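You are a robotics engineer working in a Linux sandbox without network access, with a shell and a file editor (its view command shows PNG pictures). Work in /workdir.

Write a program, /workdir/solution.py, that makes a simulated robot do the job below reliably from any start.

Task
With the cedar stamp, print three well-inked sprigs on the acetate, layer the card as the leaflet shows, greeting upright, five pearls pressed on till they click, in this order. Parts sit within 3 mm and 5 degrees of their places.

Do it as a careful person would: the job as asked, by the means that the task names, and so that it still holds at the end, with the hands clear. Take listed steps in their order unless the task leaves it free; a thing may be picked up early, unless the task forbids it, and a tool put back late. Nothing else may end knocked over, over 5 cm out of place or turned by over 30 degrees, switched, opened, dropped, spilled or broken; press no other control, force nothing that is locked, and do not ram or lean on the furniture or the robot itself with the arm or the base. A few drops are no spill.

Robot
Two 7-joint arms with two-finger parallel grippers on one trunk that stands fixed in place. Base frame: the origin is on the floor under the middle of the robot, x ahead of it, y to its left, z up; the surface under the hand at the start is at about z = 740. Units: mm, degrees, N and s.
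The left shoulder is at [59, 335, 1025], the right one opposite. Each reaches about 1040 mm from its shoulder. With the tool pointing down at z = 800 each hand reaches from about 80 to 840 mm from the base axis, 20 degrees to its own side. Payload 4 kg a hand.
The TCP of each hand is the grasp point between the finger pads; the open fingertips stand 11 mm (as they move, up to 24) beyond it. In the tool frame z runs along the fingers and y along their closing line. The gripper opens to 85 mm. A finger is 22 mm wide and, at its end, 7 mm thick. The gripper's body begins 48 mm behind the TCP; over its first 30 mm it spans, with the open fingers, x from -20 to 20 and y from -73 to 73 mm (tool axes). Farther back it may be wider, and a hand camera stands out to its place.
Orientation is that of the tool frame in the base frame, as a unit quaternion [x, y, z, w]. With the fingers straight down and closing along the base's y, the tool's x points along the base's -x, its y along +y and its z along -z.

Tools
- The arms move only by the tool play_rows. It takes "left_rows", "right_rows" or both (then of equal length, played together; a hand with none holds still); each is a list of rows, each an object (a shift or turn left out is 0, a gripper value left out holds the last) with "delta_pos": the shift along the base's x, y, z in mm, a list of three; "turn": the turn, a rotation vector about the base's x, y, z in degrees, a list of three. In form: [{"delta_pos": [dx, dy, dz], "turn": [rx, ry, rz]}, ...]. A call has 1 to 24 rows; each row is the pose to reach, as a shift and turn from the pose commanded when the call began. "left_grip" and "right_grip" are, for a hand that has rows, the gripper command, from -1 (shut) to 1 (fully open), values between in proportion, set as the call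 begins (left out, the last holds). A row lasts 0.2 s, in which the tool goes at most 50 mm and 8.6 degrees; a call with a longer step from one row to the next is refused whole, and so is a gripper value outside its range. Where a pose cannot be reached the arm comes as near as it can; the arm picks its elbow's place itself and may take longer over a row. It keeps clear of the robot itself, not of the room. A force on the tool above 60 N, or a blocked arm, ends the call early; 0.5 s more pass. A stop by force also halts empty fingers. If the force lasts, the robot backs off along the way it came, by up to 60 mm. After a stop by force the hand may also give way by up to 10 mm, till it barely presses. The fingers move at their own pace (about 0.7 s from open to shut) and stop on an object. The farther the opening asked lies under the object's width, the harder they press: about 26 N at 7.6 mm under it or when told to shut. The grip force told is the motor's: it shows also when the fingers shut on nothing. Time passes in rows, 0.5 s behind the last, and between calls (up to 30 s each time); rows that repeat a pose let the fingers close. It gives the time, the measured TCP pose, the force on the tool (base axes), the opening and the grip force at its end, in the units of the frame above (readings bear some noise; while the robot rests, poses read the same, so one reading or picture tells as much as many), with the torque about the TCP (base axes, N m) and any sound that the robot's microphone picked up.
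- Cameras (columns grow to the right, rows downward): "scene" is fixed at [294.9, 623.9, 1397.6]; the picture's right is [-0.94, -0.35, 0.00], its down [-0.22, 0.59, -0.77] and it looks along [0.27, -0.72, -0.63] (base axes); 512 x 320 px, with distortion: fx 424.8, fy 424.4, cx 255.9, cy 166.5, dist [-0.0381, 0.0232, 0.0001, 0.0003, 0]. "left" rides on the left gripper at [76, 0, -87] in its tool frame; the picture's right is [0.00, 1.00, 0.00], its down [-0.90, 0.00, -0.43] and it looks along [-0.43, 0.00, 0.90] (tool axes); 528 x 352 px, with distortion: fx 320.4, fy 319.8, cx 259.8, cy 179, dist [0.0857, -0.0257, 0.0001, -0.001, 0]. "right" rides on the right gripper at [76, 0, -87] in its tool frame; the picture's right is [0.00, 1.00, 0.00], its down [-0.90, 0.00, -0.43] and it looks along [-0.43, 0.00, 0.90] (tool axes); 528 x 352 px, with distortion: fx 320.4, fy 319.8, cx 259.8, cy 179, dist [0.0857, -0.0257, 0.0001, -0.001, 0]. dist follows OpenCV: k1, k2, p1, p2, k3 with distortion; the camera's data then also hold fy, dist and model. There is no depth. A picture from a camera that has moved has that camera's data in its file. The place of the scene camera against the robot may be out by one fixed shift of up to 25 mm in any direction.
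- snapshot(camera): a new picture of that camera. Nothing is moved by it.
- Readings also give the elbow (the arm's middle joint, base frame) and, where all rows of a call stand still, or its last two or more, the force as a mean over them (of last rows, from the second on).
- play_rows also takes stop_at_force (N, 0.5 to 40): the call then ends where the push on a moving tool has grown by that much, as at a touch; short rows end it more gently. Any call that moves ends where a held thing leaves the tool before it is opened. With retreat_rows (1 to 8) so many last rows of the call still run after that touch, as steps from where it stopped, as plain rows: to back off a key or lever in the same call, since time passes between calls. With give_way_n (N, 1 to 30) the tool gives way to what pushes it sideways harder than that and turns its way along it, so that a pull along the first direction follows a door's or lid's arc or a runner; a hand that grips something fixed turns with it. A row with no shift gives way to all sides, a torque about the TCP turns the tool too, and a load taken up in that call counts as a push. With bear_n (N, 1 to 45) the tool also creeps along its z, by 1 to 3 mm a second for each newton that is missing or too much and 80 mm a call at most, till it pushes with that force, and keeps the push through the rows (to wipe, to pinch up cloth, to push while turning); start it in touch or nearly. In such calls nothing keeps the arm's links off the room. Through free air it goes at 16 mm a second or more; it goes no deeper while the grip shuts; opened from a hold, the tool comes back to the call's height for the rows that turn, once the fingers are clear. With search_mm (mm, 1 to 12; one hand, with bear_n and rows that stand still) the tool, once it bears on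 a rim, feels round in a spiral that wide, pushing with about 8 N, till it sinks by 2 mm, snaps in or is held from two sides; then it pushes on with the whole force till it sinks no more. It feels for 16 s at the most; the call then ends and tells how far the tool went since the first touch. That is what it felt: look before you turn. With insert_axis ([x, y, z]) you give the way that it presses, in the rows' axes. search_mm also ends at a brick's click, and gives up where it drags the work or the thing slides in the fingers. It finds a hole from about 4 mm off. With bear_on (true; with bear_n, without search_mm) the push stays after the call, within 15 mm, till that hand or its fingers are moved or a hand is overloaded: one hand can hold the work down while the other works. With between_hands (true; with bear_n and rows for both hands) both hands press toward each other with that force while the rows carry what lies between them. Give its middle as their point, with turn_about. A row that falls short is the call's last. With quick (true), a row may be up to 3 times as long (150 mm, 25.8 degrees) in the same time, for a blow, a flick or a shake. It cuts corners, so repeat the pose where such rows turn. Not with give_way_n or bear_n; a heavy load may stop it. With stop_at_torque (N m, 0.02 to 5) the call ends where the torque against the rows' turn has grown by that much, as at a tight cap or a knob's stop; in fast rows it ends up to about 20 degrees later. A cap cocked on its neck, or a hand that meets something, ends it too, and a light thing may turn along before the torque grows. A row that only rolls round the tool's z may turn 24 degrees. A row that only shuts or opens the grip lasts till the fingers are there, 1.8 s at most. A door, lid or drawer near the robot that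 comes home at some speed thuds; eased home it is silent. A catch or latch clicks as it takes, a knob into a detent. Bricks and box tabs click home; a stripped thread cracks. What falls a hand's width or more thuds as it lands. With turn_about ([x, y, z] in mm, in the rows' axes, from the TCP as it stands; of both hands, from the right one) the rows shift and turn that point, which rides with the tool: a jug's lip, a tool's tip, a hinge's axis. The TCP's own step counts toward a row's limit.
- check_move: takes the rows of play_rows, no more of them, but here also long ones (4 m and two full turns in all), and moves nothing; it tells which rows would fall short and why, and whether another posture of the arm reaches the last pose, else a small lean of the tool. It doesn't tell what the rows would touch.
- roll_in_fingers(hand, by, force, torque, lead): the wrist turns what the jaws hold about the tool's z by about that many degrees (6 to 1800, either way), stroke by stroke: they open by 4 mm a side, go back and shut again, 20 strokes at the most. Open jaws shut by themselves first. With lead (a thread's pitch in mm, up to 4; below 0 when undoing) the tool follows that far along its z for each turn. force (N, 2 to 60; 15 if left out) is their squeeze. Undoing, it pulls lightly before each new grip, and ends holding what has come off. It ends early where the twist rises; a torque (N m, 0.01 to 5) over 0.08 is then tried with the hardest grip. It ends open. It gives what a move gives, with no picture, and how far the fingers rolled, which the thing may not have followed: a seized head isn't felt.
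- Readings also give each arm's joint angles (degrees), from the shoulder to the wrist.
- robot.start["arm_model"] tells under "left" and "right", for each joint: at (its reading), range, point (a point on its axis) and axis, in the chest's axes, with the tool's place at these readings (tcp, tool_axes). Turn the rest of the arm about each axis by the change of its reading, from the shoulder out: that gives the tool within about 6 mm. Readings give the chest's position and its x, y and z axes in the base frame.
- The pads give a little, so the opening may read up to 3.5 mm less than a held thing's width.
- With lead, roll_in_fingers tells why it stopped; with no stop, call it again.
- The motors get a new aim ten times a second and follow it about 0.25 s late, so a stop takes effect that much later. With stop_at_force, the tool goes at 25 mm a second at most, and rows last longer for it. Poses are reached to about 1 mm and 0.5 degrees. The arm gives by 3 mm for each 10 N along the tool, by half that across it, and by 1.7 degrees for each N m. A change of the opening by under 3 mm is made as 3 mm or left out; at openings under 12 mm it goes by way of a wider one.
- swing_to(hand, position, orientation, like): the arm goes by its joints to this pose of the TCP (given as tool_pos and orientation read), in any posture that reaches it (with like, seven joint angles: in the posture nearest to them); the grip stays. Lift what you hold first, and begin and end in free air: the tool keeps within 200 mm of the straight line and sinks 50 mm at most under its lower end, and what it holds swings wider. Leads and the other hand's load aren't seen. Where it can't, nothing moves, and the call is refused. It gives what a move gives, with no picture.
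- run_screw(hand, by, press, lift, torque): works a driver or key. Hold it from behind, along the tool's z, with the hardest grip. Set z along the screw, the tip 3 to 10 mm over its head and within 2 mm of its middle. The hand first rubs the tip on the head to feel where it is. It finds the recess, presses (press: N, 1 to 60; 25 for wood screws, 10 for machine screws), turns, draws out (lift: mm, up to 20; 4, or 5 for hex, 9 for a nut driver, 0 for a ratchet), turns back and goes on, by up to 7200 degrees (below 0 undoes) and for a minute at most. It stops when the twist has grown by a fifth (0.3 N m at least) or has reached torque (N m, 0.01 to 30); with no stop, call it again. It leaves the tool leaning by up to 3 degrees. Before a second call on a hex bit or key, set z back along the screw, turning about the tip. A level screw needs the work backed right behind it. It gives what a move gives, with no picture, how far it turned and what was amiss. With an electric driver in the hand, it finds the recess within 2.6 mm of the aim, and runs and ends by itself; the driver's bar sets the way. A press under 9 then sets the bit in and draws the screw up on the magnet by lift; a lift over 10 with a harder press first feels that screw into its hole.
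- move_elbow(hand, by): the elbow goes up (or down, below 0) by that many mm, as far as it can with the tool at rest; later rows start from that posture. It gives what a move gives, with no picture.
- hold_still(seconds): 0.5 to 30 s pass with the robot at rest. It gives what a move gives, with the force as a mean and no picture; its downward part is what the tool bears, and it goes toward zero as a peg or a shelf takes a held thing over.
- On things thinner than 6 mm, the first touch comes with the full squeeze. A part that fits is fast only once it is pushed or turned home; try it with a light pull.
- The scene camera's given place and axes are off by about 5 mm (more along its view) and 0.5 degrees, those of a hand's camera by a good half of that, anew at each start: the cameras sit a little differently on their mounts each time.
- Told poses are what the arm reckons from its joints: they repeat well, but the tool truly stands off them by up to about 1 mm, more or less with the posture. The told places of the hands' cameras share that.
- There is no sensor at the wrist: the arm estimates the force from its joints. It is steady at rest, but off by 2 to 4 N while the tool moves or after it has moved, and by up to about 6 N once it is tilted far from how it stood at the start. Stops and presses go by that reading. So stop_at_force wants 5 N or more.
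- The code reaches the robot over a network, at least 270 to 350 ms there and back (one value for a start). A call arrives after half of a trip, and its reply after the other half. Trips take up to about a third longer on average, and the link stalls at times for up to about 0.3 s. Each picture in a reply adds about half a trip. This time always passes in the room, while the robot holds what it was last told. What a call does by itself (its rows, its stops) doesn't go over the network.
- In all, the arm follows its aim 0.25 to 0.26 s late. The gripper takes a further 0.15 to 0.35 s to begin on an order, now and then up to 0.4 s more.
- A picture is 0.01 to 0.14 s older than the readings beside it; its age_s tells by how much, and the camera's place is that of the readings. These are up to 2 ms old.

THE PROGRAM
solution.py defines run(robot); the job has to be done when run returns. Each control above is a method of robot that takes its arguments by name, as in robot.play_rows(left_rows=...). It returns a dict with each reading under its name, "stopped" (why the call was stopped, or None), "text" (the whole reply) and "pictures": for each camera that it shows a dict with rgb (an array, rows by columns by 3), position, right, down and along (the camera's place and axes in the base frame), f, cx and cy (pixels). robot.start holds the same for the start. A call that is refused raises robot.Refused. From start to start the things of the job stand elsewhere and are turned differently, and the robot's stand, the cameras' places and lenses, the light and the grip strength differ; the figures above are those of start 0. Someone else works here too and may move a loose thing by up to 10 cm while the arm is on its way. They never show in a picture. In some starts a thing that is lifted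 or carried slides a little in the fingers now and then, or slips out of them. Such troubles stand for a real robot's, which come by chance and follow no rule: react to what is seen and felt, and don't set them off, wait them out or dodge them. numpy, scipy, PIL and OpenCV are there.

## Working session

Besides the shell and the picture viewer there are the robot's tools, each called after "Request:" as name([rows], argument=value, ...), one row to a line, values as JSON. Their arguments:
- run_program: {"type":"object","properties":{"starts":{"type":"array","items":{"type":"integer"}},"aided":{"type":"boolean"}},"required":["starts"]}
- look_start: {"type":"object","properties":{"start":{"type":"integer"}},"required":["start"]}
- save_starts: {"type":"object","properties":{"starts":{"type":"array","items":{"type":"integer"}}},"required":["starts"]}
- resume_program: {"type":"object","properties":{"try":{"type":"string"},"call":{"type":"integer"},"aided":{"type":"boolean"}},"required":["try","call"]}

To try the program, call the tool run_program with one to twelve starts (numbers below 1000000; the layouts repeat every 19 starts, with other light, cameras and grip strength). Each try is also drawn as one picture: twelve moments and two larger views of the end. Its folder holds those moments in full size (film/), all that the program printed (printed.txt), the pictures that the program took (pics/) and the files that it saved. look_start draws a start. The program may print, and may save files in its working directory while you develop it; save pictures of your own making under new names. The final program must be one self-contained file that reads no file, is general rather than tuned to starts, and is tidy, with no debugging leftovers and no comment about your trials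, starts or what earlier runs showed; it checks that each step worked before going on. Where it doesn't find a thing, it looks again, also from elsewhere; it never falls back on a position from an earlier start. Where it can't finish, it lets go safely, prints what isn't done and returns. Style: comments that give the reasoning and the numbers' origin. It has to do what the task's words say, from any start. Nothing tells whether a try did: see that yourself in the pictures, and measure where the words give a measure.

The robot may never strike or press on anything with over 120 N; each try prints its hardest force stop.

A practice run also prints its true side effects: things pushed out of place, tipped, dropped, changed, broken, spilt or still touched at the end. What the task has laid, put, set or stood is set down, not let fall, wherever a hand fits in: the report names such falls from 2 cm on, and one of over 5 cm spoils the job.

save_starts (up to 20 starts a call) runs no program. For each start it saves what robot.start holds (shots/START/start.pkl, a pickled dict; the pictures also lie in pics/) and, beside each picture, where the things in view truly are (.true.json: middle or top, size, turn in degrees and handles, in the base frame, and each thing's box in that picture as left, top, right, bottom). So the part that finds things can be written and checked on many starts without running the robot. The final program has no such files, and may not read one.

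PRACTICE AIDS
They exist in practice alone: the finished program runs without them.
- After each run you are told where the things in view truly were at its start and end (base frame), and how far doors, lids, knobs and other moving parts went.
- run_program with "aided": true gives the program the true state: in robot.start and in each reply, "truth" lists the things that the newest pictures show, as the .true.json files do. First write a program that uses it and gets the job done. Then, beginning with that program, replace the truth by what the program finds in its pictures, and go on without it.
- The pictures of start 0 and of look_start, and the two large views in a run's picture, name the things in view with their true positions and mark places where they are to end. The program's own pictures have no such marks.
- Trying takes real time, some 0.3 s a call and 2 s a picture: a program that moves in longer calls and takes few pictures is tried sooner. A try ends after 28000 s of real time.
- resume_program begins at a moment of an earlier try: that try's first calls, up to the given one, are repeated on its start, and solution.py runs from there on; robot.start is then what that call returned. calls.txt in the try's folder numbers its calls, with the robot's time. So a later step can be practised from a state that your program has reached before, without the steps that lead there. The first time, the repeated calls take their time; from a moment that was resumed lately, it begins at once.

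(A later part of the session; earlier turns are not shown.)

Request:
run_program(starts=[2,18,6], aided=true)

```text
start 2: the program ran to its end; ended at 192 s after 87 calls; force stops 0; side effects: none; picture: runs/010_start2/film.png
truly, at the start (base frame, mm): cedar stamp middle [670.0, 315.0, 758.0], turned -90.0 degrees; framed acetate window middle [540.0, 260.0, 750.0], turned -90.0 degrees; red ribbon band middle [660.0, -140.0, 757.0], turned -90.0 degrees; green spacer band middle [738.0, -140.0, 757.0], turned -90.0 degrees; gold card frame middle [540.0, -140.0, 757.0], turned -90.0 degrees; cream greeting band middle [495.0, 60.0, 757.0], turned -90.0 degrees; white holly band middle [717.0, 84.0, 757.0], turned -86.0 degrees; large red pearl middle [740.0, 190.0, 754.0], turned -90.0 degrees; large red pearl middle [675.0, 190.0, 754.0], turned -90.0 degrees; large red pearl middle [740.0, 248.0, 754.0], turned -90.0 degrees; large red pearl middle [675.0, 248.0, 754.0], turned -90.0 degrees; large red pearl middle [740.0, 306.0, 754.0], turned -90.0 degrees; green ink pad middle [565.0, 440.0, 748.0], turned -90.0 degrees; music paper card back middle [620.0, 60.0, 764.0], turned -90.0 degrees; card project board middle [620.0, 60.0, 755.0], turned -90.0 degrees
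truly, at the end (base frame, mm): cedar stamp middle [670.0, 315.0, 758.0], turned -90.0 degrees; framed acetate window middle [540.0, 260.0, 750.0], turned -90.0 degrees; red ribbon band middle [660.0, -140.0, 757.0], turned -90.0 degrees; green spacer band middle [738.0, -140.0, 757.0], turned -90.0 degrees; gold card frame middle [540.0, -140.0, 757.0], turned -90.0 degrees; cream greeting band middle [495.0, 60.0, 757.0], turned -90.0 degrees; white holly band middle [717.0, 84.0, 757.0], turned -86.0 degrees; large red pearl middle [740.0, 190.0, 754.0], turned -90.0 degrees; large red pearl middle [675.0, 190.0, 754.0], turned -90.0 degrees; large red pearl middle [740.0, 248.0, 754.0], turned -90.0 degrees; large red pearl middle [675.0, 248.0, 754.0], turned -90.0 degrees; large red pearl middle [740.0, 306.0, 754.0], turned -90.0 degrees; red napkin middle [564.0, -395.0, 757.0], its own corners [[630.0, -298.0, 745.0], [587.0, -364.0, 740.0], [487.0, -490.0, 741.0], [609.0, -383.0, 778.0]], 28% lying open; green ink pad middle [565.0, 440.0, 748.0], turned -90.0 degrees; folded cream t-shirt middle [773.0, -393.0, 771.0], turned -89.0 degrees; folded cream t-shirt middle [767.0, -388.0, 750.0], turned -91.0 degrees
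] [179.66  -0.23  -0.12] F [ 1.9 -1.5 -1.6] w 85.2 0.1 t 64.5 
l go [ 450.  400. 1000.] [90.  0.  0.] -> [449.6 400.4 999.4] [90.16  0.32 -0.  ] F [-0.4  0.8 -2.6] w 85.2 0.2 t 68.0 
[-7.7, 14.6, 3.2, 98.5, -0.6, 67.0, 100.8]
r go [ 620. -200.  980.] [-90.   0.   0.] -> [ 620.2 -199.5  979.6] [-89.84   0.08  -0.41] F [-1.6  0.6  0.4] w 85.2 0.1 t 69.9 
r go [ 640. -150.  980.] [-180.  -10.    0.] -> [ 640.1 -150.6  980. ] [179.91  -9.87   0.34] F [-1.8 -1.1  2.2] w 85.2 0.0 t 73.8 
r go [610.  50. 850.] [-270.    0.    0.] -> [609.8  50.7 849.5] [89.84 -0.08  0.24] F [-0.9 -1.7  1.4] w 85.2 0.0 t 78.0 
[44.4, 61.4, 30.5, 44.8, -27.0, 79.0, -113.1]
r go [610.  50. 850.] [-180.    0.    0.] -> [610.1  49.6 851.1] [-179.77   -0.23    0.  ] F [-0.5  0.2  0.9] w 85.2 0.1 t 82.0 
[39.2, 59.7, 14.1, 45.0, -12.4, 76.3, -28.8]
r go [610.  50. 850.] [-90.   0.   0.] -> [610.   50.  850.1] [-90.16   0.08  -0.08] F [-0.2  0.6  1.5] w 85.2 0.1 t 86.0 
[33.3, 60.1, -3.8, 43.9, 3.5, 76.2, 53.8]
r go [610.  50. 850.] [0. 0. 0.] -> [609.5  49.9 849.2] [-0.    0.23  0.11] F [-1.7  0.   1.2] w 85.2 0.1 t 90.1 
[28.3, 61.0, -19.4, 44.5, 17.5, 76.3, 137.8]
r go [620. -45. 800.] [-90.   0.   0.] -> [620.6 -44.8 800.8] [-89.84  -0.08  -0.08] F [-0.2 -0.1  1.7] w 0.0 18.3 t 94.6 
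r go [620. -45. 775.] [-90.   0.   0.] -> [619.6 -45.4 774.7] [-90.16  -0.08  -0.08] F [-1.3 -1.2  0.1] w 0.0 17.8 t 96.3 
r rel [0, 0, -10] -> [619.8 -45.2 769.9] [-90.32  -0.08  -0.08] F [-0.7  1.2  2.4] w 0.0 14.8 t 99.2 ['stopped in row 9 (right hand): the force on the tool changed']
r rel [0, 0, 60] -> [619.4 -45.5 829.3] [-90.32  -0.08  -0.08] F [-0.6  0.3  2.4] w 0.0 18.1 t 101.1 
r go [ 540. -140.  850.] [-90.   0.   0.] -> [ 539.8 -139.8  850.1] [-89.68  -0.08  -0.08] F [0.6 0.7 0.6] w 84.8 0.0 t 103.0 
r go [ 540. -140.  850.] [-180.    0.    0.] -> [ 540.1 -139.   850.5] [179.66   0.    -0.23] F [-0.3 -0.8  1.6] w 84.8 0.1 t 107.1 
r go [ 540. -140.  850.] [-270.    0.    0.] -> [ 540.2 -140.7  849.6] [90.16  0.08  0.08] F [-0.1  0.3  0.5] w 84.8 0.0 t 111.2 
STD plain [0.27 0.3  0.38 0.   0.   0.  ]
STD dither [0.23 0.22 0.18 0.05 0.1  0.12]
STD dither2 [0.32 0.2  0.21 0.16 0.04 0.06]
r go [ 494.9  -270.6   924.85] [-180.    0.    0.] -> [ 494.7 -270.4  925.6] [179.77   0.    -0.23] F [-1.6  0.4  1.4] w 84.8 0.0 t 188.9 
r go [ 450. -400. 1000.] [-90.   0.   0.] -> [ 450.1 -399.8  999.5] [-89.84  -0.24   0.08] F [-1.4  0.6  1. ] w 84.8 0.1 t 192.2 
[-0.3, 14.6, 13.0, 98.7, -3.7, 67.1, 104.4]

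start 18: the program ran to its end; ended at 185 s after 87 calls; force stops 0; side effects: none; picture: runs/010_start18/film.png
truly, at the start (base frame, mm): cedar stamp middle [670.0, 315.0, 758.0], turned -90.0 degrees; framed acetate window middle [540.0, 260.0, 750.0], turned -90.0 degrees; red ribbon band middle [660.0, -140.0, 757.0], turned -90.0 degrees; green spacer band middle [738.0, -140.0, 757.0], turned -90.0 degrees; gold card frame middle [540.0, -140.0, 757.0], turned -90.0 degrees; cream greeting band middle [495.0, 60.0, 757.0], turned -90.0 degrees; white holly band middle [742.0, 60.0, 761.0], turned -90.0 degrees; large red pearl middle [740.0, 190.0, 754.0], turned -90.0 degrees; large red pearl middle [675.0, 190.0, 754.0], turned -90.0 degrees; large red pearl middle [740.0, 248.0, 754.0], turned -90.0 degrees; large red pearl middle [675.0, 248.0, 754.0], turned -90.0 degrees; large red pearl middle [740.0, 306.0, 754.0], turned -90.0 degrees; green ink pad middle [565.0, 440.0, 748.0], turned -90.0 degrees; music paper card back middle [620.0, 60.0, 764.0], turned -90.0 degrees; card project board middle [620.0, 60.0, 755.0], turned -90.0 degrees
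truly, at the end (base frame, mm): cedar stamp middle [670.0, 315.0, 758.0], turned -90.0 degrees; framed acetate window middle [515.0, 210.0, 750.0], turned -90.0 degrees; red ribbon band middle [660.0, -140.0, 757.0], turned -90.0 degrees; green spacer band middle [738.0, -140.0, 757.0], turned -90.0 degrees; gold card frame middle [540.0, -140.0, 757.0], turned -90.0 degrees; cream greeting band middle [495.0, 60.0, 757.0], turned -90.0 degrees; white holly band middle [742.0, 60.0, 761.0], turned -90.0 degrees; large red pearl middle [740.0, 190.0, 754.0], turned -90.0 degrees; large red pearl middle [675.0, 190.0, 754.0], turned -90.0 degrees; large red pearl middle [740.0, 248.0, 754.0], turned -90.0 degrees; large red pearl middle [675.0, 248.0, 754.0], turned -90.0 degrees; large red pearl middle [740.0, 306.0, 754.0], turned -90.0 degrees; red napkin middle [564.0, -395.0, 757.0], its own corners [[630.0, -298.0, 745.0], [587.0, -364.0, 740.0], [487.0, -490.0, 741.0], [609.0, -383.0, 778.0]], 28% lying open; green ink pad middle [565.0, 440.0, 748.0], turned -90.0 degrees; folded cream t-shirt middle [773.0, -393.0, 771.0], turned -89.0 degrees; folded cream t-shirt middle [767.0, -388.0, 750.0], turned -91.0 degrees
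5.1] [179.77   0.11  -0.11] F [0.4 1.  0. ] w 85.2 0.0 t 57.6 
l go [ 450.  400. 1000.] [90.  0.  0.] -> [ 450.5  400.7 1000.3] [90.4  -0.08 -0.24] F [-0.4 -0.1  1.2] w 85.2 0.0 t 60.9 
[-6.3, 14.5, 5.4, 98.4, -1.6, 67.0, 101.7]
r go [ 620. -200.  980.] [-90.   0.   0.] -> [ 619.6 -200.7  980.4] [-89.92  -0.16   0.  ] F [-1.7  2.   2.1] w 85.2 0.1 t 63.5 
r go [ 640. -150.  980.] [-180.  -10.    0.] -> [ 640.3 -149.5  979.6] [-179.88   -9.64    0.01] F [ 0.1  1.7 -0.7] w 85.2 0.1 t 68.2 
r go [610.  50. 850.] [-270.    0.    0.] -> [609.7  50.6 849.3] [90.   -0.16 -0.32] F [0.1 1.1 1.9] w 85.2 0.0 t 72.4 
[45.4, 61.5, 32.9, 45.5, -28.8, 78.7, -112.2]
r go [610.  50. 850.] [-180.    0.    0.] -> [610.5  49.6 850.4] [-180.     -0.      0.23] F [-0.9  2.9  0.2] w 85.2 0.0 t 76.3 
[40.2, 60.2, 17.2, 44.5, -15.0, 77.1, -27.9]
r go [610.  50. 850.] [-90.   0.   0.] -> [609.9  49.8 849.6] [-90.16  -0.     0.16] F [0.8 1.4 1.2] w 85.2 0.0 t 80.2 
[34.5, 59.6, -0.2, 44.9, 0.3, 75.3, 55.2]
r go [610.  50. 850.] [0. 0. 0.] -> [610.5  50.4 850.4] [ 0.23 -0.11  0.  ] F [0.3 2.5 0.4] w 85.2 0.1 t 84.3 
[29.5, 61.1, -15.9, 43.4, 14.2, 76.9, 139.6]
r go [620. -45. 800.] [-90.   0.   0.] -> [619.3 -45.2 800.1] [-90.16   0.08  -0.24] F [-0.9  0.8  1.2] w 0.0 30.6 t 88.7 
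r go [620. -45. 775.] [-90.   0.   0.] -> [619.6 -45.  774.7] [-90.16  -0.     0.16] F [-0.5 -1.1  1.2] w 0.0 30.6 t 90.4 
r rel [0, 0, -10] -> [620.  -44.9 769.7] [-90.16  -0.     0.16] F [-1.2  0.9  1.5] w 0.0 28.3 t 93.6 ['stopped in row 12 (right hand): the force on the tool change']
r rel [0, 0, 60] -> [620.  -44.7 829.6] [-90.16  -0.08   0.08] F [ 0.   1.5 -0.4] w 0.0 30.3 t 95.6 
r go [ 540. -140.  850.] [-90.   0.   0.] -> [ 540.  -140.5  850.2] [-90.    -0.16   0.32] F [-0.5  1.3  0.8] w 85.2 0.0 t 97.4 
r go [ 540. -140.  850.] [-180.    0.    0.] -> [ 539.9 -139.9  849.5] [-179.77    0.34   -0.  ] F [0.  1.  0.4] w 85.2 0.1 t 101.4 
r go [ 540. -140.  850.] [-270.    0.    0.] -> [ 540.3 -139.9  850.3] [90.    0.08 -0.41] F [-0.9  1.2  0.3] w 85.2 0.1 t 105.3 
STD plain [0.2  0.32 0.25 0.   0.   0.  ]
STD dither [0.21 0.26 0.14 0.09 0.05 0.09]
STD dither2 [0.23 0.29 0.32 0.09 0.04 0.05]
r go [ 495.4  -269.85  925.1 ] [-180.    0.    0.] -> [ 494.3 -270.1  925.3] [-179.77   -0.34   -0.11] F [-0.2  0.9  1.5] w 85.2 0.2 t 181.8 
r go [ 450. -400. 1000.] [-90.   0.   0.] -> [ 450.3 -400.1  999.5] [-90.     0.32   0.32] F [-0.2  2.3  1.9] w 85.2 0.1 t 185.0 
[0.1, 14.4, 13.1, 98.9, -3.3, 66.7, 103.8]

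start 6: the program ran to its end; ended at 180 s after 87 calls; force stops 0; side effects: none; picture: runs/010_start6/film.png
truly, at the start (base frame, mm): cedar stamp middle [670.0, 265.0, 758.0], turned -90.0 degrees; framed acetate window middle [540.0, 210.0, 750.0], turned -90.0 degrees; red ribbon band middle [660.0, -190.0, 757.0], turned -90.0 degrees; green spacer band middle [738.0, -190.0, 757.0], turned -90.0 degrees; gold card frame middle [540.0, -190.0, 757.0], turned -90.0 degrees; cream greeting band middle [495.0, 10.0, 757.0], turned -90.0 degrees; white holly band middle [742.0, 10.0, 761.0], turned -90.0 degrees; large red pearl middle [740.0, 140.0, 754.0], turned -90.0 degrees; large red pearl middle [675.0, 140.0, 754.0], turned -90.0 degrees; large red pearl middle [740.0, 198.0, 754.0], turned -90.0 degrees; large red pearl middle [675.0, 198.0, 754.0], turned -90.0 degrees; large red pearl middle [740.0, 256.0, 754.0], turned -90.0 degrees; music paper card back middle [620.0, 10.0, 764.0], turned -90.0 degrees; card project board middle [620.0, 10.0, 755.0], turned -90.0 degrees; green ink pad middle [565.0, 390.0, 748.0], turned -90.0 degrees
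truly, at the end (base frame, mm): cedar stamp middle [670.0, 265.0, 758.0], turned -90.0 degrees; framed acetate window middle [540.0, 210.0, 750.0], turned -90.0 degrees; red ribbon band middle [660.0, -190.0, 757.0], turned -90.0 degrees; green spacer band middle [738.0, -190.0, 757.0], turned -90.0 degrees; cream greeting band middle [495.0, 10.0, 757.0], turned -90.0 degrees; white holly band middle [742.0, 10.0, 761.0], turned -90.0 degrees; large red pearl middle [740.0, 140.0, 754.0], turned -90.0 degrees; large red pearl middle [675.0, 140.0, 754.0], turned -90.0 degrees; large red pearl middle [740.0, 198.0, 754.0], turned -90.0 degrees; large red pearl middle [675.0, 198.0, 754.0], turned -90.0 degrees; large red pearl middle [740.0, 256.0, 754.0], turned -90.0 degrees; red napkin middle [564.0, -445.0, 757.0], its own corners [[629.0, -348.0, 745.0], [587.0, -414.0, 740.0], [487.0, -540.0, 741.0], [609.0, -433.0, 778.0]], 28% lying open; folded cream t-shirt middle [773.0, -443.0, 771.0], turned -89.0 degrees; folded cream t-shirt middle [766.0, -438.0, 750.0], turned -91.0 degrees
0.] -> [494.7 305.5 924.8] [-179.89   -0.11    0.  ] F [-0.5 -1.  -0.5] w 84.9 0.1 t 54.9 
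l go [ 450.  400. 1000.] [90.  0.  0.] -> [450.1 400.1 999.9] [89.84 -0.08 -0.24] F [-1.7 -2.2 -0.2] w 84.9 0.1 t 58.1 
[-5.2, 14.4, 6.6, 98.6, -1.9, 66.8, 102.5]
r go [ 620. -200.  980.] [-90.   0.   0.] -> [ 620.1 -200.4  980.8] [-90.    -0.    -0.16] F [0.  0.2 0.4] w 85.2 0.1 t 60.7 
r go [ 640. -150.  980.] [-180.  -10.    0.] -> [ 639.5 -150.1  979.5] [-179.75   -9.76    0.25] F [ 1.1 -1.1 -0.7] w 85.2 0.0 t 65.3 
r go [610.   0. 850.] [-270.    0.    0.] -> [610.7   1.  849.8] [90.16 -0.49  0.  ] F [ 1.8 -0.3 -0.2] w 85.2 0.0 t 69.3 
[44.3, 58.0, 34.6, 54.6, -29.5, 75.0, -105.7]
r go [610.   0. 850.] [-180.    0.    0.] -> [610.4  -0.2 850.3] [179.89   0.23   0.11] F [ 0.4  0.4 -1.1] w 85.2 0.1 t 73.2 
[37.3, 55.6, 16.5, 54.5, -14.2, 71.7, -23.4]
r go [610.   0. 850.] [-90.   0.   0.] -> [609.2   0.2 849.8] [-90.  -0.   0.] F [ 1.3 -0.3 -0.3] w 85.2 0.1 t 77.1 
[29.9, 55.2, -2.4, 54.6, 2.0, 70.3, 58.1]
r go [610.   0. 850.] [0. 0. 0.] -> [610.3  -0.5 849.8] [-0.11 -0.11 -0.11] F [1.3 0.3 0.2] w 85.2 0.1 t 81.0 
[22.3, 57.4, -22.4, 53.6, 19.7, 72.3, 138.8]
r go [620. -95. 800.] [-90.   0.   0.] -> [619.7 -94.9 800.5] [-89.92   0.     0.16] F [0.3 0.9 0.1] w 0.0 28.5 t 85.3 
r go [620. -95. 775.] [-90.   0.   0.] -> [619.8 -95.4 774.4] [-89.92   0.08  -0.24] F [0.9 0.2 1.2] w 0.0 27.9 t 86.9 
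r rel [0, 0, -10] -> [620.1 -95.1 770.1] [-89.84   0.08  -0.24] F [-0.5  0.4  0.8] w 0.0 28.3 t 89.9 ['stopped in row 11 (right hand): the force on the tool change']
r rel [0, 0, 60] -> [620.1 -95.3 830.2] [-89.84   0.08  -0.24] F [ 0.7  0.1 -1.1] w 0.0 28.0 t 91.8 
r go [ 540. -190.  850.] [-90.   0.   0.] -> [ 540.2 -189.8  849.8] [-90.08   0.08   0.08] F [-0.1  0.9 -0.5] w 85.2 0.1 t 93.9 
r go [ 540. -190.  850.] [-180.    0.    0.] -> [ 539.7 -189.7  850.2] [179.89  -0.11  -0.  ] F [0.4 1.  0. ] w 85.2 0.2 t 97.8 
r go [ 540. -190.  850.] [-270.    0.    0.] -> [ 540.2 -190.2  849.3] [89.84  0.16  0.  ] F [ 0.3 -1.1  0.7] w 85.2 0.0 t 101.7 
STD plain [0.23 0.23 0.36 0.   0.02 0.02]
STD dither [0.15 0.24 0.16 0.08 0.05 0.06]
STD dither2 [0.12 0.27 0.3  0.09 0.02 0.08]
r go [ 494.95 -295.4   925.05] [-180.    0.    0.] -> [ 495.6 -295.2  924.8] [180.    -0.23  -0.11] F [0.3 1.3 0.1] w 85.2 0.0 t 176.7 
r go [ 450. -400. 1000.] [-90.   0.   0.] -> [ 448.9 -399.3 1000.5] [-89.84   0.49  -0.  ] F [0.5 0.3 0.7] w 85.2 0.0 t 179.9 
[-2.7, 14.4, 9.3, 98.6, -2.1, 67.1, 102.7]
```

```bash
cd /workdir && ls -la . dev runs shots | head -120 && cat dev/lib0.py && cat dev/v0.py
```

```text
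.:
total 40
drwxr-xr-x  7 agent agent 4096 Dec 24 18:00 .
drwxr-xr-x 22 root  root  4096 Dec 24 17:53 ..
drwxr-xr-x  2 agent agent 4096 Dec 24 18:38 dev
drwxr-xr-x  2 agent agent 4096 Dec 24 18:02 pics
drwxr-xr-x 13 agent agent 4096 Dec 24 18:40 runs
drwxr-xr-x 21 agent agent 4096 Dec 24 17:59 shots
-rw-r--r--  1 agent agent 4579 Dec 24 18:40 solution.py
drwxr-xr-x  3 agent agent 4096 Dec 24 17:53 start0
-rw-r--r--  1 agent agent  803 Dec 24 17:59 summ.py

dev:
total 36
drwxr-xr-x 2 agent agent 4096 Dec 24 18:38 .
drwxr-xr-x 7 agent agent 4096 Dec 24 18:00 ..
-rw-r--r-- 1 agent agent 1691 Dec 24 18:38 col.py
-rw-r--r-- 1 agent agent 2615 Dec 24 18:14 lib0.py
-rw-r--r-- 1 agent agent  714 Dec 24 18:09 m1.py
-rw-r--r-- 1 agent agent 1117 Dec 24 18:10 m2.py
-rw-r--r-- 1 agent agent  360 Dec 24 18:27 m3.py
-rw-r--r-- 1 agent agent  753 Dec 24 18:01 mont.py
-rw-r--r-- 1 agent agent 1466 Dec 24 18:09 v0.py

runs:
total 52
drwxr-xr-x 13 agent agent 4096 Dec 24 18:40 .
drwxr-xr-x  7 agent agent 4096 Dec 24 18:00 ..
drwxr-xr-x  4 agent agent 4096 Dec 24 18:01 002_start0
drwxr-xr-x  4 agent agent 4096 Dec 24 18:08 003_start0
drwxr-xr-x  4 agent agent 4096 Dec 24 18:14 004_start0
drwxr-xr-x  4 agent agent 4096 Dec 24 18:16 005_start0
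drwxr-xr-x  4 agent agent 4096 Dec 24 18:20 006_start0
drwxr-xr-x  4 agent agent 4096 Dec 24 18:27 007_start0
drwxr-xr-x  4 agent agent 4096 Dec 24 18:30 008_start0
drwxr-xr-x  4 agent agent 4096 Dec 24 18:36 009_start0
drwxr-xr-x  4 agent agent 4096 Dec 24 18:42 010_start18
drwxr-xr-x  4 agent agent 4096 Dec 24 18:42 010_start2
drwxr-xr-x  4 agent agent 4096 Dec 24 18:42 010_start6

shots:
total 84
drwxr-xr-x 21 agent agent 4096 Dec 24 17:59 .
drwxr-xr-x  7 agent agent 4096 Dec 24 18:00 ..
drwxr-xr-x  3 agent agent 4096 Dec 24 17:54 0
drwxr-xr-x  3 agent agent 4096 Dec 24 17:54 1
drwxr-xr-x  3 agent agent 4096 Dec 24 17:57 10
drwxr-xr-x  3 agent agent 4096 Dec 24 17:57 11
drwxr-xr-x  3 agent agent 4096 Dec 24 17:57 12
drwxr-xr-x  3 agent agent 4096 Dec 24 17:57 13
drwxr-xr-x  3 agent agent 4096 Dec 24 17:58 14
drwxr-xr-x  3 agent agent 4096 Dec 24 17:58 15
drwxr-xr-x  3 agent agent 4096 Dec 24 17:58 16
drwxr-xr-x  3 agent agent 4096 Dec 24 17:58 17
drwxr-xr-x  3 agent agent 4096 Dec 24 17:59 18
drwxr-xr-x  3 agent agent 4096 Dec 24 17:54 2
drwxr-xr-x  3 agent agent 4096 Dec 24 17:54 3
drwxr-xr-x  3 agent agent 4096 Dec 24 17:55 4
drwxr-xr-x  3 agent agent 4096 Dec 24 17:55 5
drwxr-xr-x  3 agent agent 4096 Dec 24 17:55 6
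drwxr-xr-x  3 agent agent 4096 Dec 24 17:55 7
drwxr-xr-x  3 agent agent 4096 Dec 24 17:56 8
drwxr-xr-x  3 agent agent 4096 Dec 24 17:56 9
import numpy as np, cv2, pickle
from scipy.spatial.transform import Rotation as Rot
np.set_printoptions(suppress=True,precision=2)
DOWN = Rot.from_quat([0,1,0,0])
def ori(yaw=0, pitch=0, roll=0):
    # pitch>0: fingers point forward (+x at yaw 0)
    return Rot.from_euler('z',yaw,degrees=True)*Rot.from_euler('y',-pitch,degrees=True)*Rot.from_euler('x',roll,degrees=True)*DOWN
def angles(R):
    y,p,r=(R*DOWN.inv()).as_euler('ZYX',degrees=True); return np.array([y,-p,r])
def cmd(w): return float(np.clip(w/42.5-1,-1,1))
class Arm:
    def __init__(s, robot, hand):
        s.r=robot; s.h=hand; s.take(robot.start); s.a=angles(s.R)
    def take(s,o):
        s.last=o; s.p=np.array(o[s.h+'_tool_pos'],float); s.R=Rot.from_quat(o[s.h+'_orientation'])
        s.F=np.array(o[s.h+'_contact_force']); s.w=o[s.h+'_grip_width']
    def rows(s,rows,grip=None,tag='',**kw):
        a={s.h+'_rows':rows}
        if grip is not None: a[s.h+'_grip']=cmd(grip)
        o=s.r.play_rows(**a,**kw); s.take(o)
        extra=[l[:60] for l in o['text'].split('\n') if not l.startswith(('left_','right_','chest','clock')) and 'joints allow' not in l]
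        print(s.h[0],tag,'->',s.p,angles(s.R),'F',s.F,'w',s.w,o[s.h+'_finger_force'],'t',o['clock'],extra or '')
        return o
    def go(s, p, a=None, grip=None, step=40, hold=0, **kw):
        p=np.array(p,float); a=s.a if a is None else np.array(list(a)+[0,0],float)[:3]
        d=p-s.p; da=a-s.a
        n=int(max(1,np.ceil(np.linalg.norm(d)/step),np.ceil(np.linalg.norm(da)/7.5)))
        if n+hold>24 or abs(da[0])>170:
            s.go(s.p+d/2, s.a+da/2, grip, step, **kw)
            return s.go(p,a,grip,step,hold,**kw)
        e=(ori(*s.a)*s.R.inv()).as_rotvec()
        rows=[]
        for k in range(1,n+1+hold):
            f=min(1,k/n)
            rows.append({'delta_pos':(d*f).tolist(),'turn':(Rot.from_rotvec(-e*(1-f))*ori(*(s.a+da*f))*s.R.inv()).as_rotvec(degrees=True).tolist()})
        s.a=a
        return s.rows(rows,grip,tag=f'go {p} {a}',**kw)
    def grip(s,w,n=1):
        return s.rows([{}]*n,w,tag=f'grip {w}')
    def rel(s,d,n=1,**kw):
        return s.rows([{'delta_pos':(np.array(d,float)*k/n).tolist()} for k in range(1,n+1)],tag=f'rel {d}',**kw)
N=[0]
def snap(robot, cam, name=None):
    o=robot.snapshot(camera=cam)
    p=o['pictures'][cam]
    N[0]+=1
    pickle.dump({'pic':p,'cam':cam,'truth':o.get('truth'),'o':{k:v for k,v in o.items() if k not in('pictures','truth')}},open(f'{name or N[0]}.pkl','wb'))
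    return o
def tr(o,name):
    return [(t['centre'],t['yaw'],t['tilt'],t['foot_top_z']) for t in o['truth'] if name in t['name']]
import numpy as np, cv2, pickle
from scipy.spatial.transform import Rotation as Rot
from scipy.optimize import least_squares
np.set_printoptions(suppress=True,precision=2,linewidth=160)
class View:
    def __init__(s,pic,mount=None):
        s.rgb=pic['rgb']; s.img=pic['rgb'].astype(np.float32)
        s.R0=Rot.from_matrix(np.array([pic['right'],pic['down'],pic['along']]).T).as_matrix(); s.t0=np.array(pic['position'],float)
        s.f=np.array([pic['f'],pic.get('fy',pic['f'])]); s.c=np.array([pic['cx'],pic['cy']]); s.k=np.array(pic.get('dist',[0]*5),float)
        s.set(np.zeros(6) if mount is None else mount)
    def set(s,m):
        s.t=s.t0+s.R0@m[:3]; s.R=s.R0@Rot.from_rotvec(m[3:6],degrees=True).as_matrix()
    def project(s,P):
        q=(np.asarray(P,float)-s.t)@s.R
        x,y=q[...,0]/q[...,2],q[...,1]/q[...,2]; r=x*x+y*y; k1,k2,p1,p2,k3=s.k
        g=1+r*(k1+r*(k2+r*k3))
        u=np.stack([x*g+2*p1*x*y+p2*(r+2*x*x),y*g+p1*(r+2*y*y)+2*p2*x*y],-1)*s.f+s.c
        u[(q[...,2]<1)|(r>1.6)]=-1e4
        return u
    def ortho(s,x0,x1,y0,y1,z,res):
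        # as seen from the robot: far is up, left is left
        xs=np.arange(x1,x0,-res); ys=np.arange(y1,y0,-res)
        X,Y=np.meshgrid(xs,ys,indexing='ij')
        u=s.project(np.stack([X,Y,np.full_like(X,z)],-1)).astype(np.float32)
        return cv2.remap(s.rgb,u[...,0],u[...,1],cv2.INTER_CUBIC)
def load(f,m=None): 
    d=pickle.load(open(f,'rb')); v=View(d['pic'],m); v.d=d; return v
```

View /workdir/start0/pics/000_scene.png

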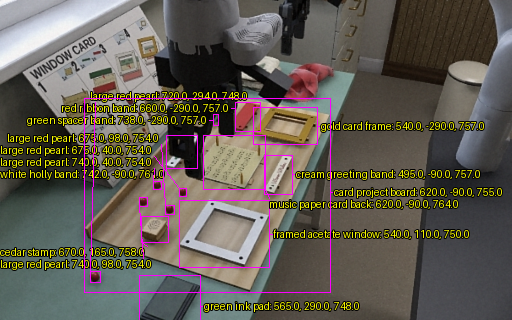

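```bash
cd /workdir && cat dev/mont.py && ls runs/010_start2 runs/002_start0 runs/003_start0 runs/008_start0 runs/009_start0 && cat solution.py | sed -n 50,100p && cat shots/0/pics/000_scene.true.json | head -c 3000
```

```text
import sys,pickle,cv2,numpy as np
# usage: mont.py out scale cols rot files...
out,sc,cols,rot=sys.argv[1],float(sys.argv[2]),int(sys.argv[3]),int(sys.argv[4])
ims=[]
for f in sys.argv[5:]:
    im=pickle.load(open(f,'rb'))['pic']['rgb'][...,::-1] if f.endswith('pkl') else cv2.imread(f)
    if rot: im=im[::-1,::-1]
    im=cv2.resize(np.ascontiguousarray(im),None,fx=sc,fy=sc,interpolation=cv2.INTER_CUBIC if sc>=1 else cv2.INTER_AREA)
    cv2.putText(im,f.split('/')[-1],(4,14),0,0.5,(255,0,255),1)
    ims.append(im)
h=max(i.shape[0] for i in ims); w=max(i.shape[1] for i in ims)
M=np.zeros((h*((len(ims)+cols-1)//cols),w*cols,3),np.uint8)
for k,i in enumerate(ims): M[k//cols*h:k//cols*h+i.shape[0],k%cols*w:k%cols*w+i.shape[1]]=i
cv2.imwrite(out,M)
runs/002_start0:
calls.txt
film
film.png
l0.pkl
l1.pkl
l2.pkl
leaf0.pkl
leaf1.pkl
leaf2.pkl
leaf3.pkl
leaf4.pkl
leaf5.pkl
leaf6.pkl
pics
printed.txt
r0.pkl
r1.pkl
r2.pkl
r3.pkl
r4.pkl
r5.pkl
solution.py

runs/003_start0:
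c0.pkl
c1.pkl
c10.pkl
c11.pkl
c12.pkl
c13.pkl
c14.pkl
c15.pkl
c2.pkl
c3.pkl
c4.pkl
c5.pkl
c6.pkl
c7.pkl
c8.pkl
c9.pkl
calls.txt
film
film.png
pics
printed.txt
solution.py

runs/008_start0:
acetate_done.pkl
acetate_down.pkl
acetate_held.pkl
acetate_hover.pkl
acetate_pre.pkl
all.pkl
calls.txt
film
film.png
gold_done.pkl
gold_down.pkl
gold_held.pkl
gold_hover.pkl
gold_pre.pkl
green spacer_done.pkl
green spacer_down.pkl
green spacer_held.pkl
green spacer_hover.pkl
green spacer_pre.pkl
greeting_done.pkl
greeting_down.pkl
greeting_held.pkl
greeting_hover.pkl
greeting_pre.pkl
holly_done.pkl
holly_down.pkl
holly_held.pkl
holly_hover.pkl
holly_pre.pkl
pics
printed.txt
red ribbon_done.pkl
red ribbon_down.pkl
red ribbon_held.pkl
red ribbon_hover.pkl
red ribbon_pre.pkl
solution.py

runs/009_start0:
a_done.pkl
a_down.pkl
a_held.pkl
a_hover.pkl
a_in.pkl
a_pre.pkl
b_done.pkl
b_down.pkl
b_held.pkl
b_hover.pkl
b_in.pkl
b_pre.pkl
calls.txt
film
film.png
pics
printed.txt
solution.py

runs/010_start2:
calls.txt
film
film.png
lcard0.pkl
lcard1.pkl
lcard2.pkl
lcard3.pkl
lframe0.pkl
lframe1.pkl
lframe2.pkl
lov0.pkl
lov1.pkl
lshut.pkl
ltouch.pkl
pics
printed.txt
rcard0.pkl
rcard1.pkl
rcard2.pkl
rcard3.pkl
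rframe0.pkl
rframe1.pkl
rframe2.pkl
rov0.pkl
rov1.pkl
rshut.pkl
rtouch.pkl
solution.py
    return [(t['centre'],t['yaw'],t['tilt'],t['foot_top_z']) for t in o['truth'] if name in t['name']]
def run(robot):
    L=Arm(robot,'left'); R=Arm(robot,'right')
    by=[t for t in robot.start['truth'] if 'board' in t['name']][0]['centre'][1]
    for A,s in ((L,1),(R,-1)):
        o=robot.swing_to(hand=A.h,position=[480,s*330,1020],orientation=ori(s*90).as_quat().tolist(),like=[0,20,0,85,0,75,90])
        A.take(o); A.a=np.array([s*90.,0,0]); print(o['clock'],o[A.h+'_joint angles'],o[A.h+'_elbow'],A.p)
    for A,s in ((L,1),(R,-1)):
        n=A.h[0]
        A.go([620,s*200,980],[s*90]); snap(robot,A.h,n+'ov0')
        A.go([640,s*150,980],[s*180,-10]); snap(robot,A.h,n+'ov1')
        for k,yaw in enumerate((270,180,90,0)):
            o=A.go([610,by+s*10,850],[s*yaw],hold=1); snap(robot,A.h,n+f'card{k}'); print(o[A.h+'_joint angles'])
        A.go([620,by+s*105,800],[s*90],grip=0,hold=3); snap(robot,A.h,n+'shut')
        A.go([620,by+s*105,775]); A.rel([0,0,-10],12,stop_at_force=5); snap(robot,A.h,n+'touch'); A.rel([0,0,60],3)
        for k,yaw in enumerate((90,180,270)):
            A.go([540,by+s*200,850],[s*yaw],hold=1,grip=85); snap(robot,A.h,n+f'frame{k}')
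        if s==-1:
            rng=np.random.default_rng(0)
            for mode in ('plain','dither','dither2'):
                c=np.zeros(3); res=[]
                for k in range(10):
                    t=rng.uniform(-4,4,3); d=t-c; c=t
                    rows=[{'delta_pos':d.tolist()}]*2
                    if mode!='plain':
                        amp=[1.2,-1.0,0.8,-0.6,0.45,-0.3,0.15,0] if mode=='dither' else np.repeat([1.0,-0.75,0.5,-0.35,0.2,0],2)
                        rows=[{'delta_pos':(d+a*np.array([1,1,0.5])).tolist(),'turn':[0,0,a*0.5]} for a in amp]
                    o=robot.play_rows(right_rows=rows); A.take(o); res.append(np.r_[A.p-t,angles(A.R)])
                o=robot.play_rows(right_rows=[{'delta_pos':(-c).tolist()}]); A.take(o)
                print('STD',mode,np.std(res,0))
        o=A.go([450,s*400,1000],[s*90]); print(o[A.h+'_joint angles'])
{"time_s": 0.0, "things": [{"name": "cedar stamp", "centre": [670.0, 165.0, 758.0], "size": [40.0, 36.0, 24.0], "yaw": -90.0, "tilt": 0, "foot_top_z": [746.0, 770.0], "box": [141, 216, 168, 242]}, {"name": "framed acetate window", "centre": [540.0, 110.0, 750.0], "size": [135.0, 135.0, 9.0], "yaw": -90.0, "tilt": 0, "foot_top_z": [746.0, 755.0], "box": [179, 200, 269, 267]}, {"name": "red ribbon band", "centre": [660.0, -290.0, 757.0], "size": [135.0, 42.0, 5.0], "yaw": -90.0, "tilt": 0, "foot_top_z": [755.0, 760.0], "box": [235, 102, 260, 131]}, {"name": "green spacer band", "centre": [738.0, -290.0, 757.0], "size": [135.0, 30.0, 5.0], "yaw": -90.0, "tilt": 0, "foot_top_z": [755.0, 760.0], "box": [213, 114, 218, 125]}, {"name": "gold card frame", "centre": [540.0, -290.0, 757.0], "size": [135.0, 135.0, 4.0], "yaw": -90.0, "tilt": 0, "foot_top_z": [755.0, 759.0], "box": [253, 107, 317, 144]}, {"name": "cream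 greeting band", "centre": [495.0, -90.0, 757.0], "size": [135.0, 23.0, 4.0], "yaw": -90.0, "tilt": 0, "foot_top_z": [755.0, 759.0], "box": [264, 155, 292, 194]}, {"name": "white holly band", "centre": [742.0, -90.0, 761.0], "size": [135.0, 23.0, 12.0], "yaw": -90.0, "tilt": 0, "foot_top_z": [755.0, 767.0], "box": [166, 135, 197, 168]}, {"name": "large red pearl", "centre": [740.0, 40.0, 754.0], "size": [16.0, 16.0, 16.0], "yaw": -90.0, "tilt": 0, "foot_top_z": [746.0, 762.0], "box": [153, 181, 161, 189]}, {"name": "large red pearl", "centre": [675.0, 40.0, 754.0], "size": [16.0, 16.0, 16.0], "yaw": -90.0, "tilt": 0, "foot_top_z": [746.0, 762.0], "box": [179, 188, 186, 196]}, {"name": "large red pearl", "centre": [740.0, 98.0, 754.0], "size": [16.0, 16.0, 16.0], "yaw": -90.0, "tilt": 0, "foot_top_z": [746.0, 762.0], "box": [139, 197, 147, 206]}, {"name": "large red pearl", "centre": [675.0, 98.0, 754.0], "size": [16.0, 16.0, 16.0], "yaw": -90.0, "tilt": 0, "foot_top_z": [746.0, 762.0], "box": [165, 205, 174, 214]}, {"name": "large red pearl", "centre": [720.0, 294.0, 748.0], "size": [16.0, 16.0, 16.0], "yaw": 62.0, "tilt": 0, "foot_top_z": [740.0, 756.0], "box": [90, 271, 100, 282]}, {"name": "music paper card back", "centre": [620.0, -90.0, 764.0], "size": [135.0, 135.0, 36.0], "yaw": -90.0, "tilt": 0, "foot_top_z": [746.0, 782.0], "box": [203, 135, 265, 189]}, {"name": "card project board", "centre": [620.0, -90.0, 755.0], "size": [620.0, 350.0, 30.0], "yaw": -90.0, "tilt": 0, "foot_top_z": [740.0, 770.0], "box": [84, 98, 330, 292]}, {"name": "green ink pad", "centre": [565.0, 290.0, 748.0], "size": [96.0, 68.0, 16.0], "yaw": -90.0, "tilt": 0, "foot_top_z": [740.0, 755.0], "box": [139, 275, 200, 333]}]}
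```

```bash
cd /workdir && python dev/mont.py pics/a.png 1 3 0 runs/010_start2/{lov0,lov1,lcard0,rov0,rov1,rcard1,lframe0,lshut,rframe1}.pkl && python dev/mont.py pics/b.png 1.5 2 1 runs/002_start0/leaf{0,1,2,3}.pkl
```

```text
(no output)
```

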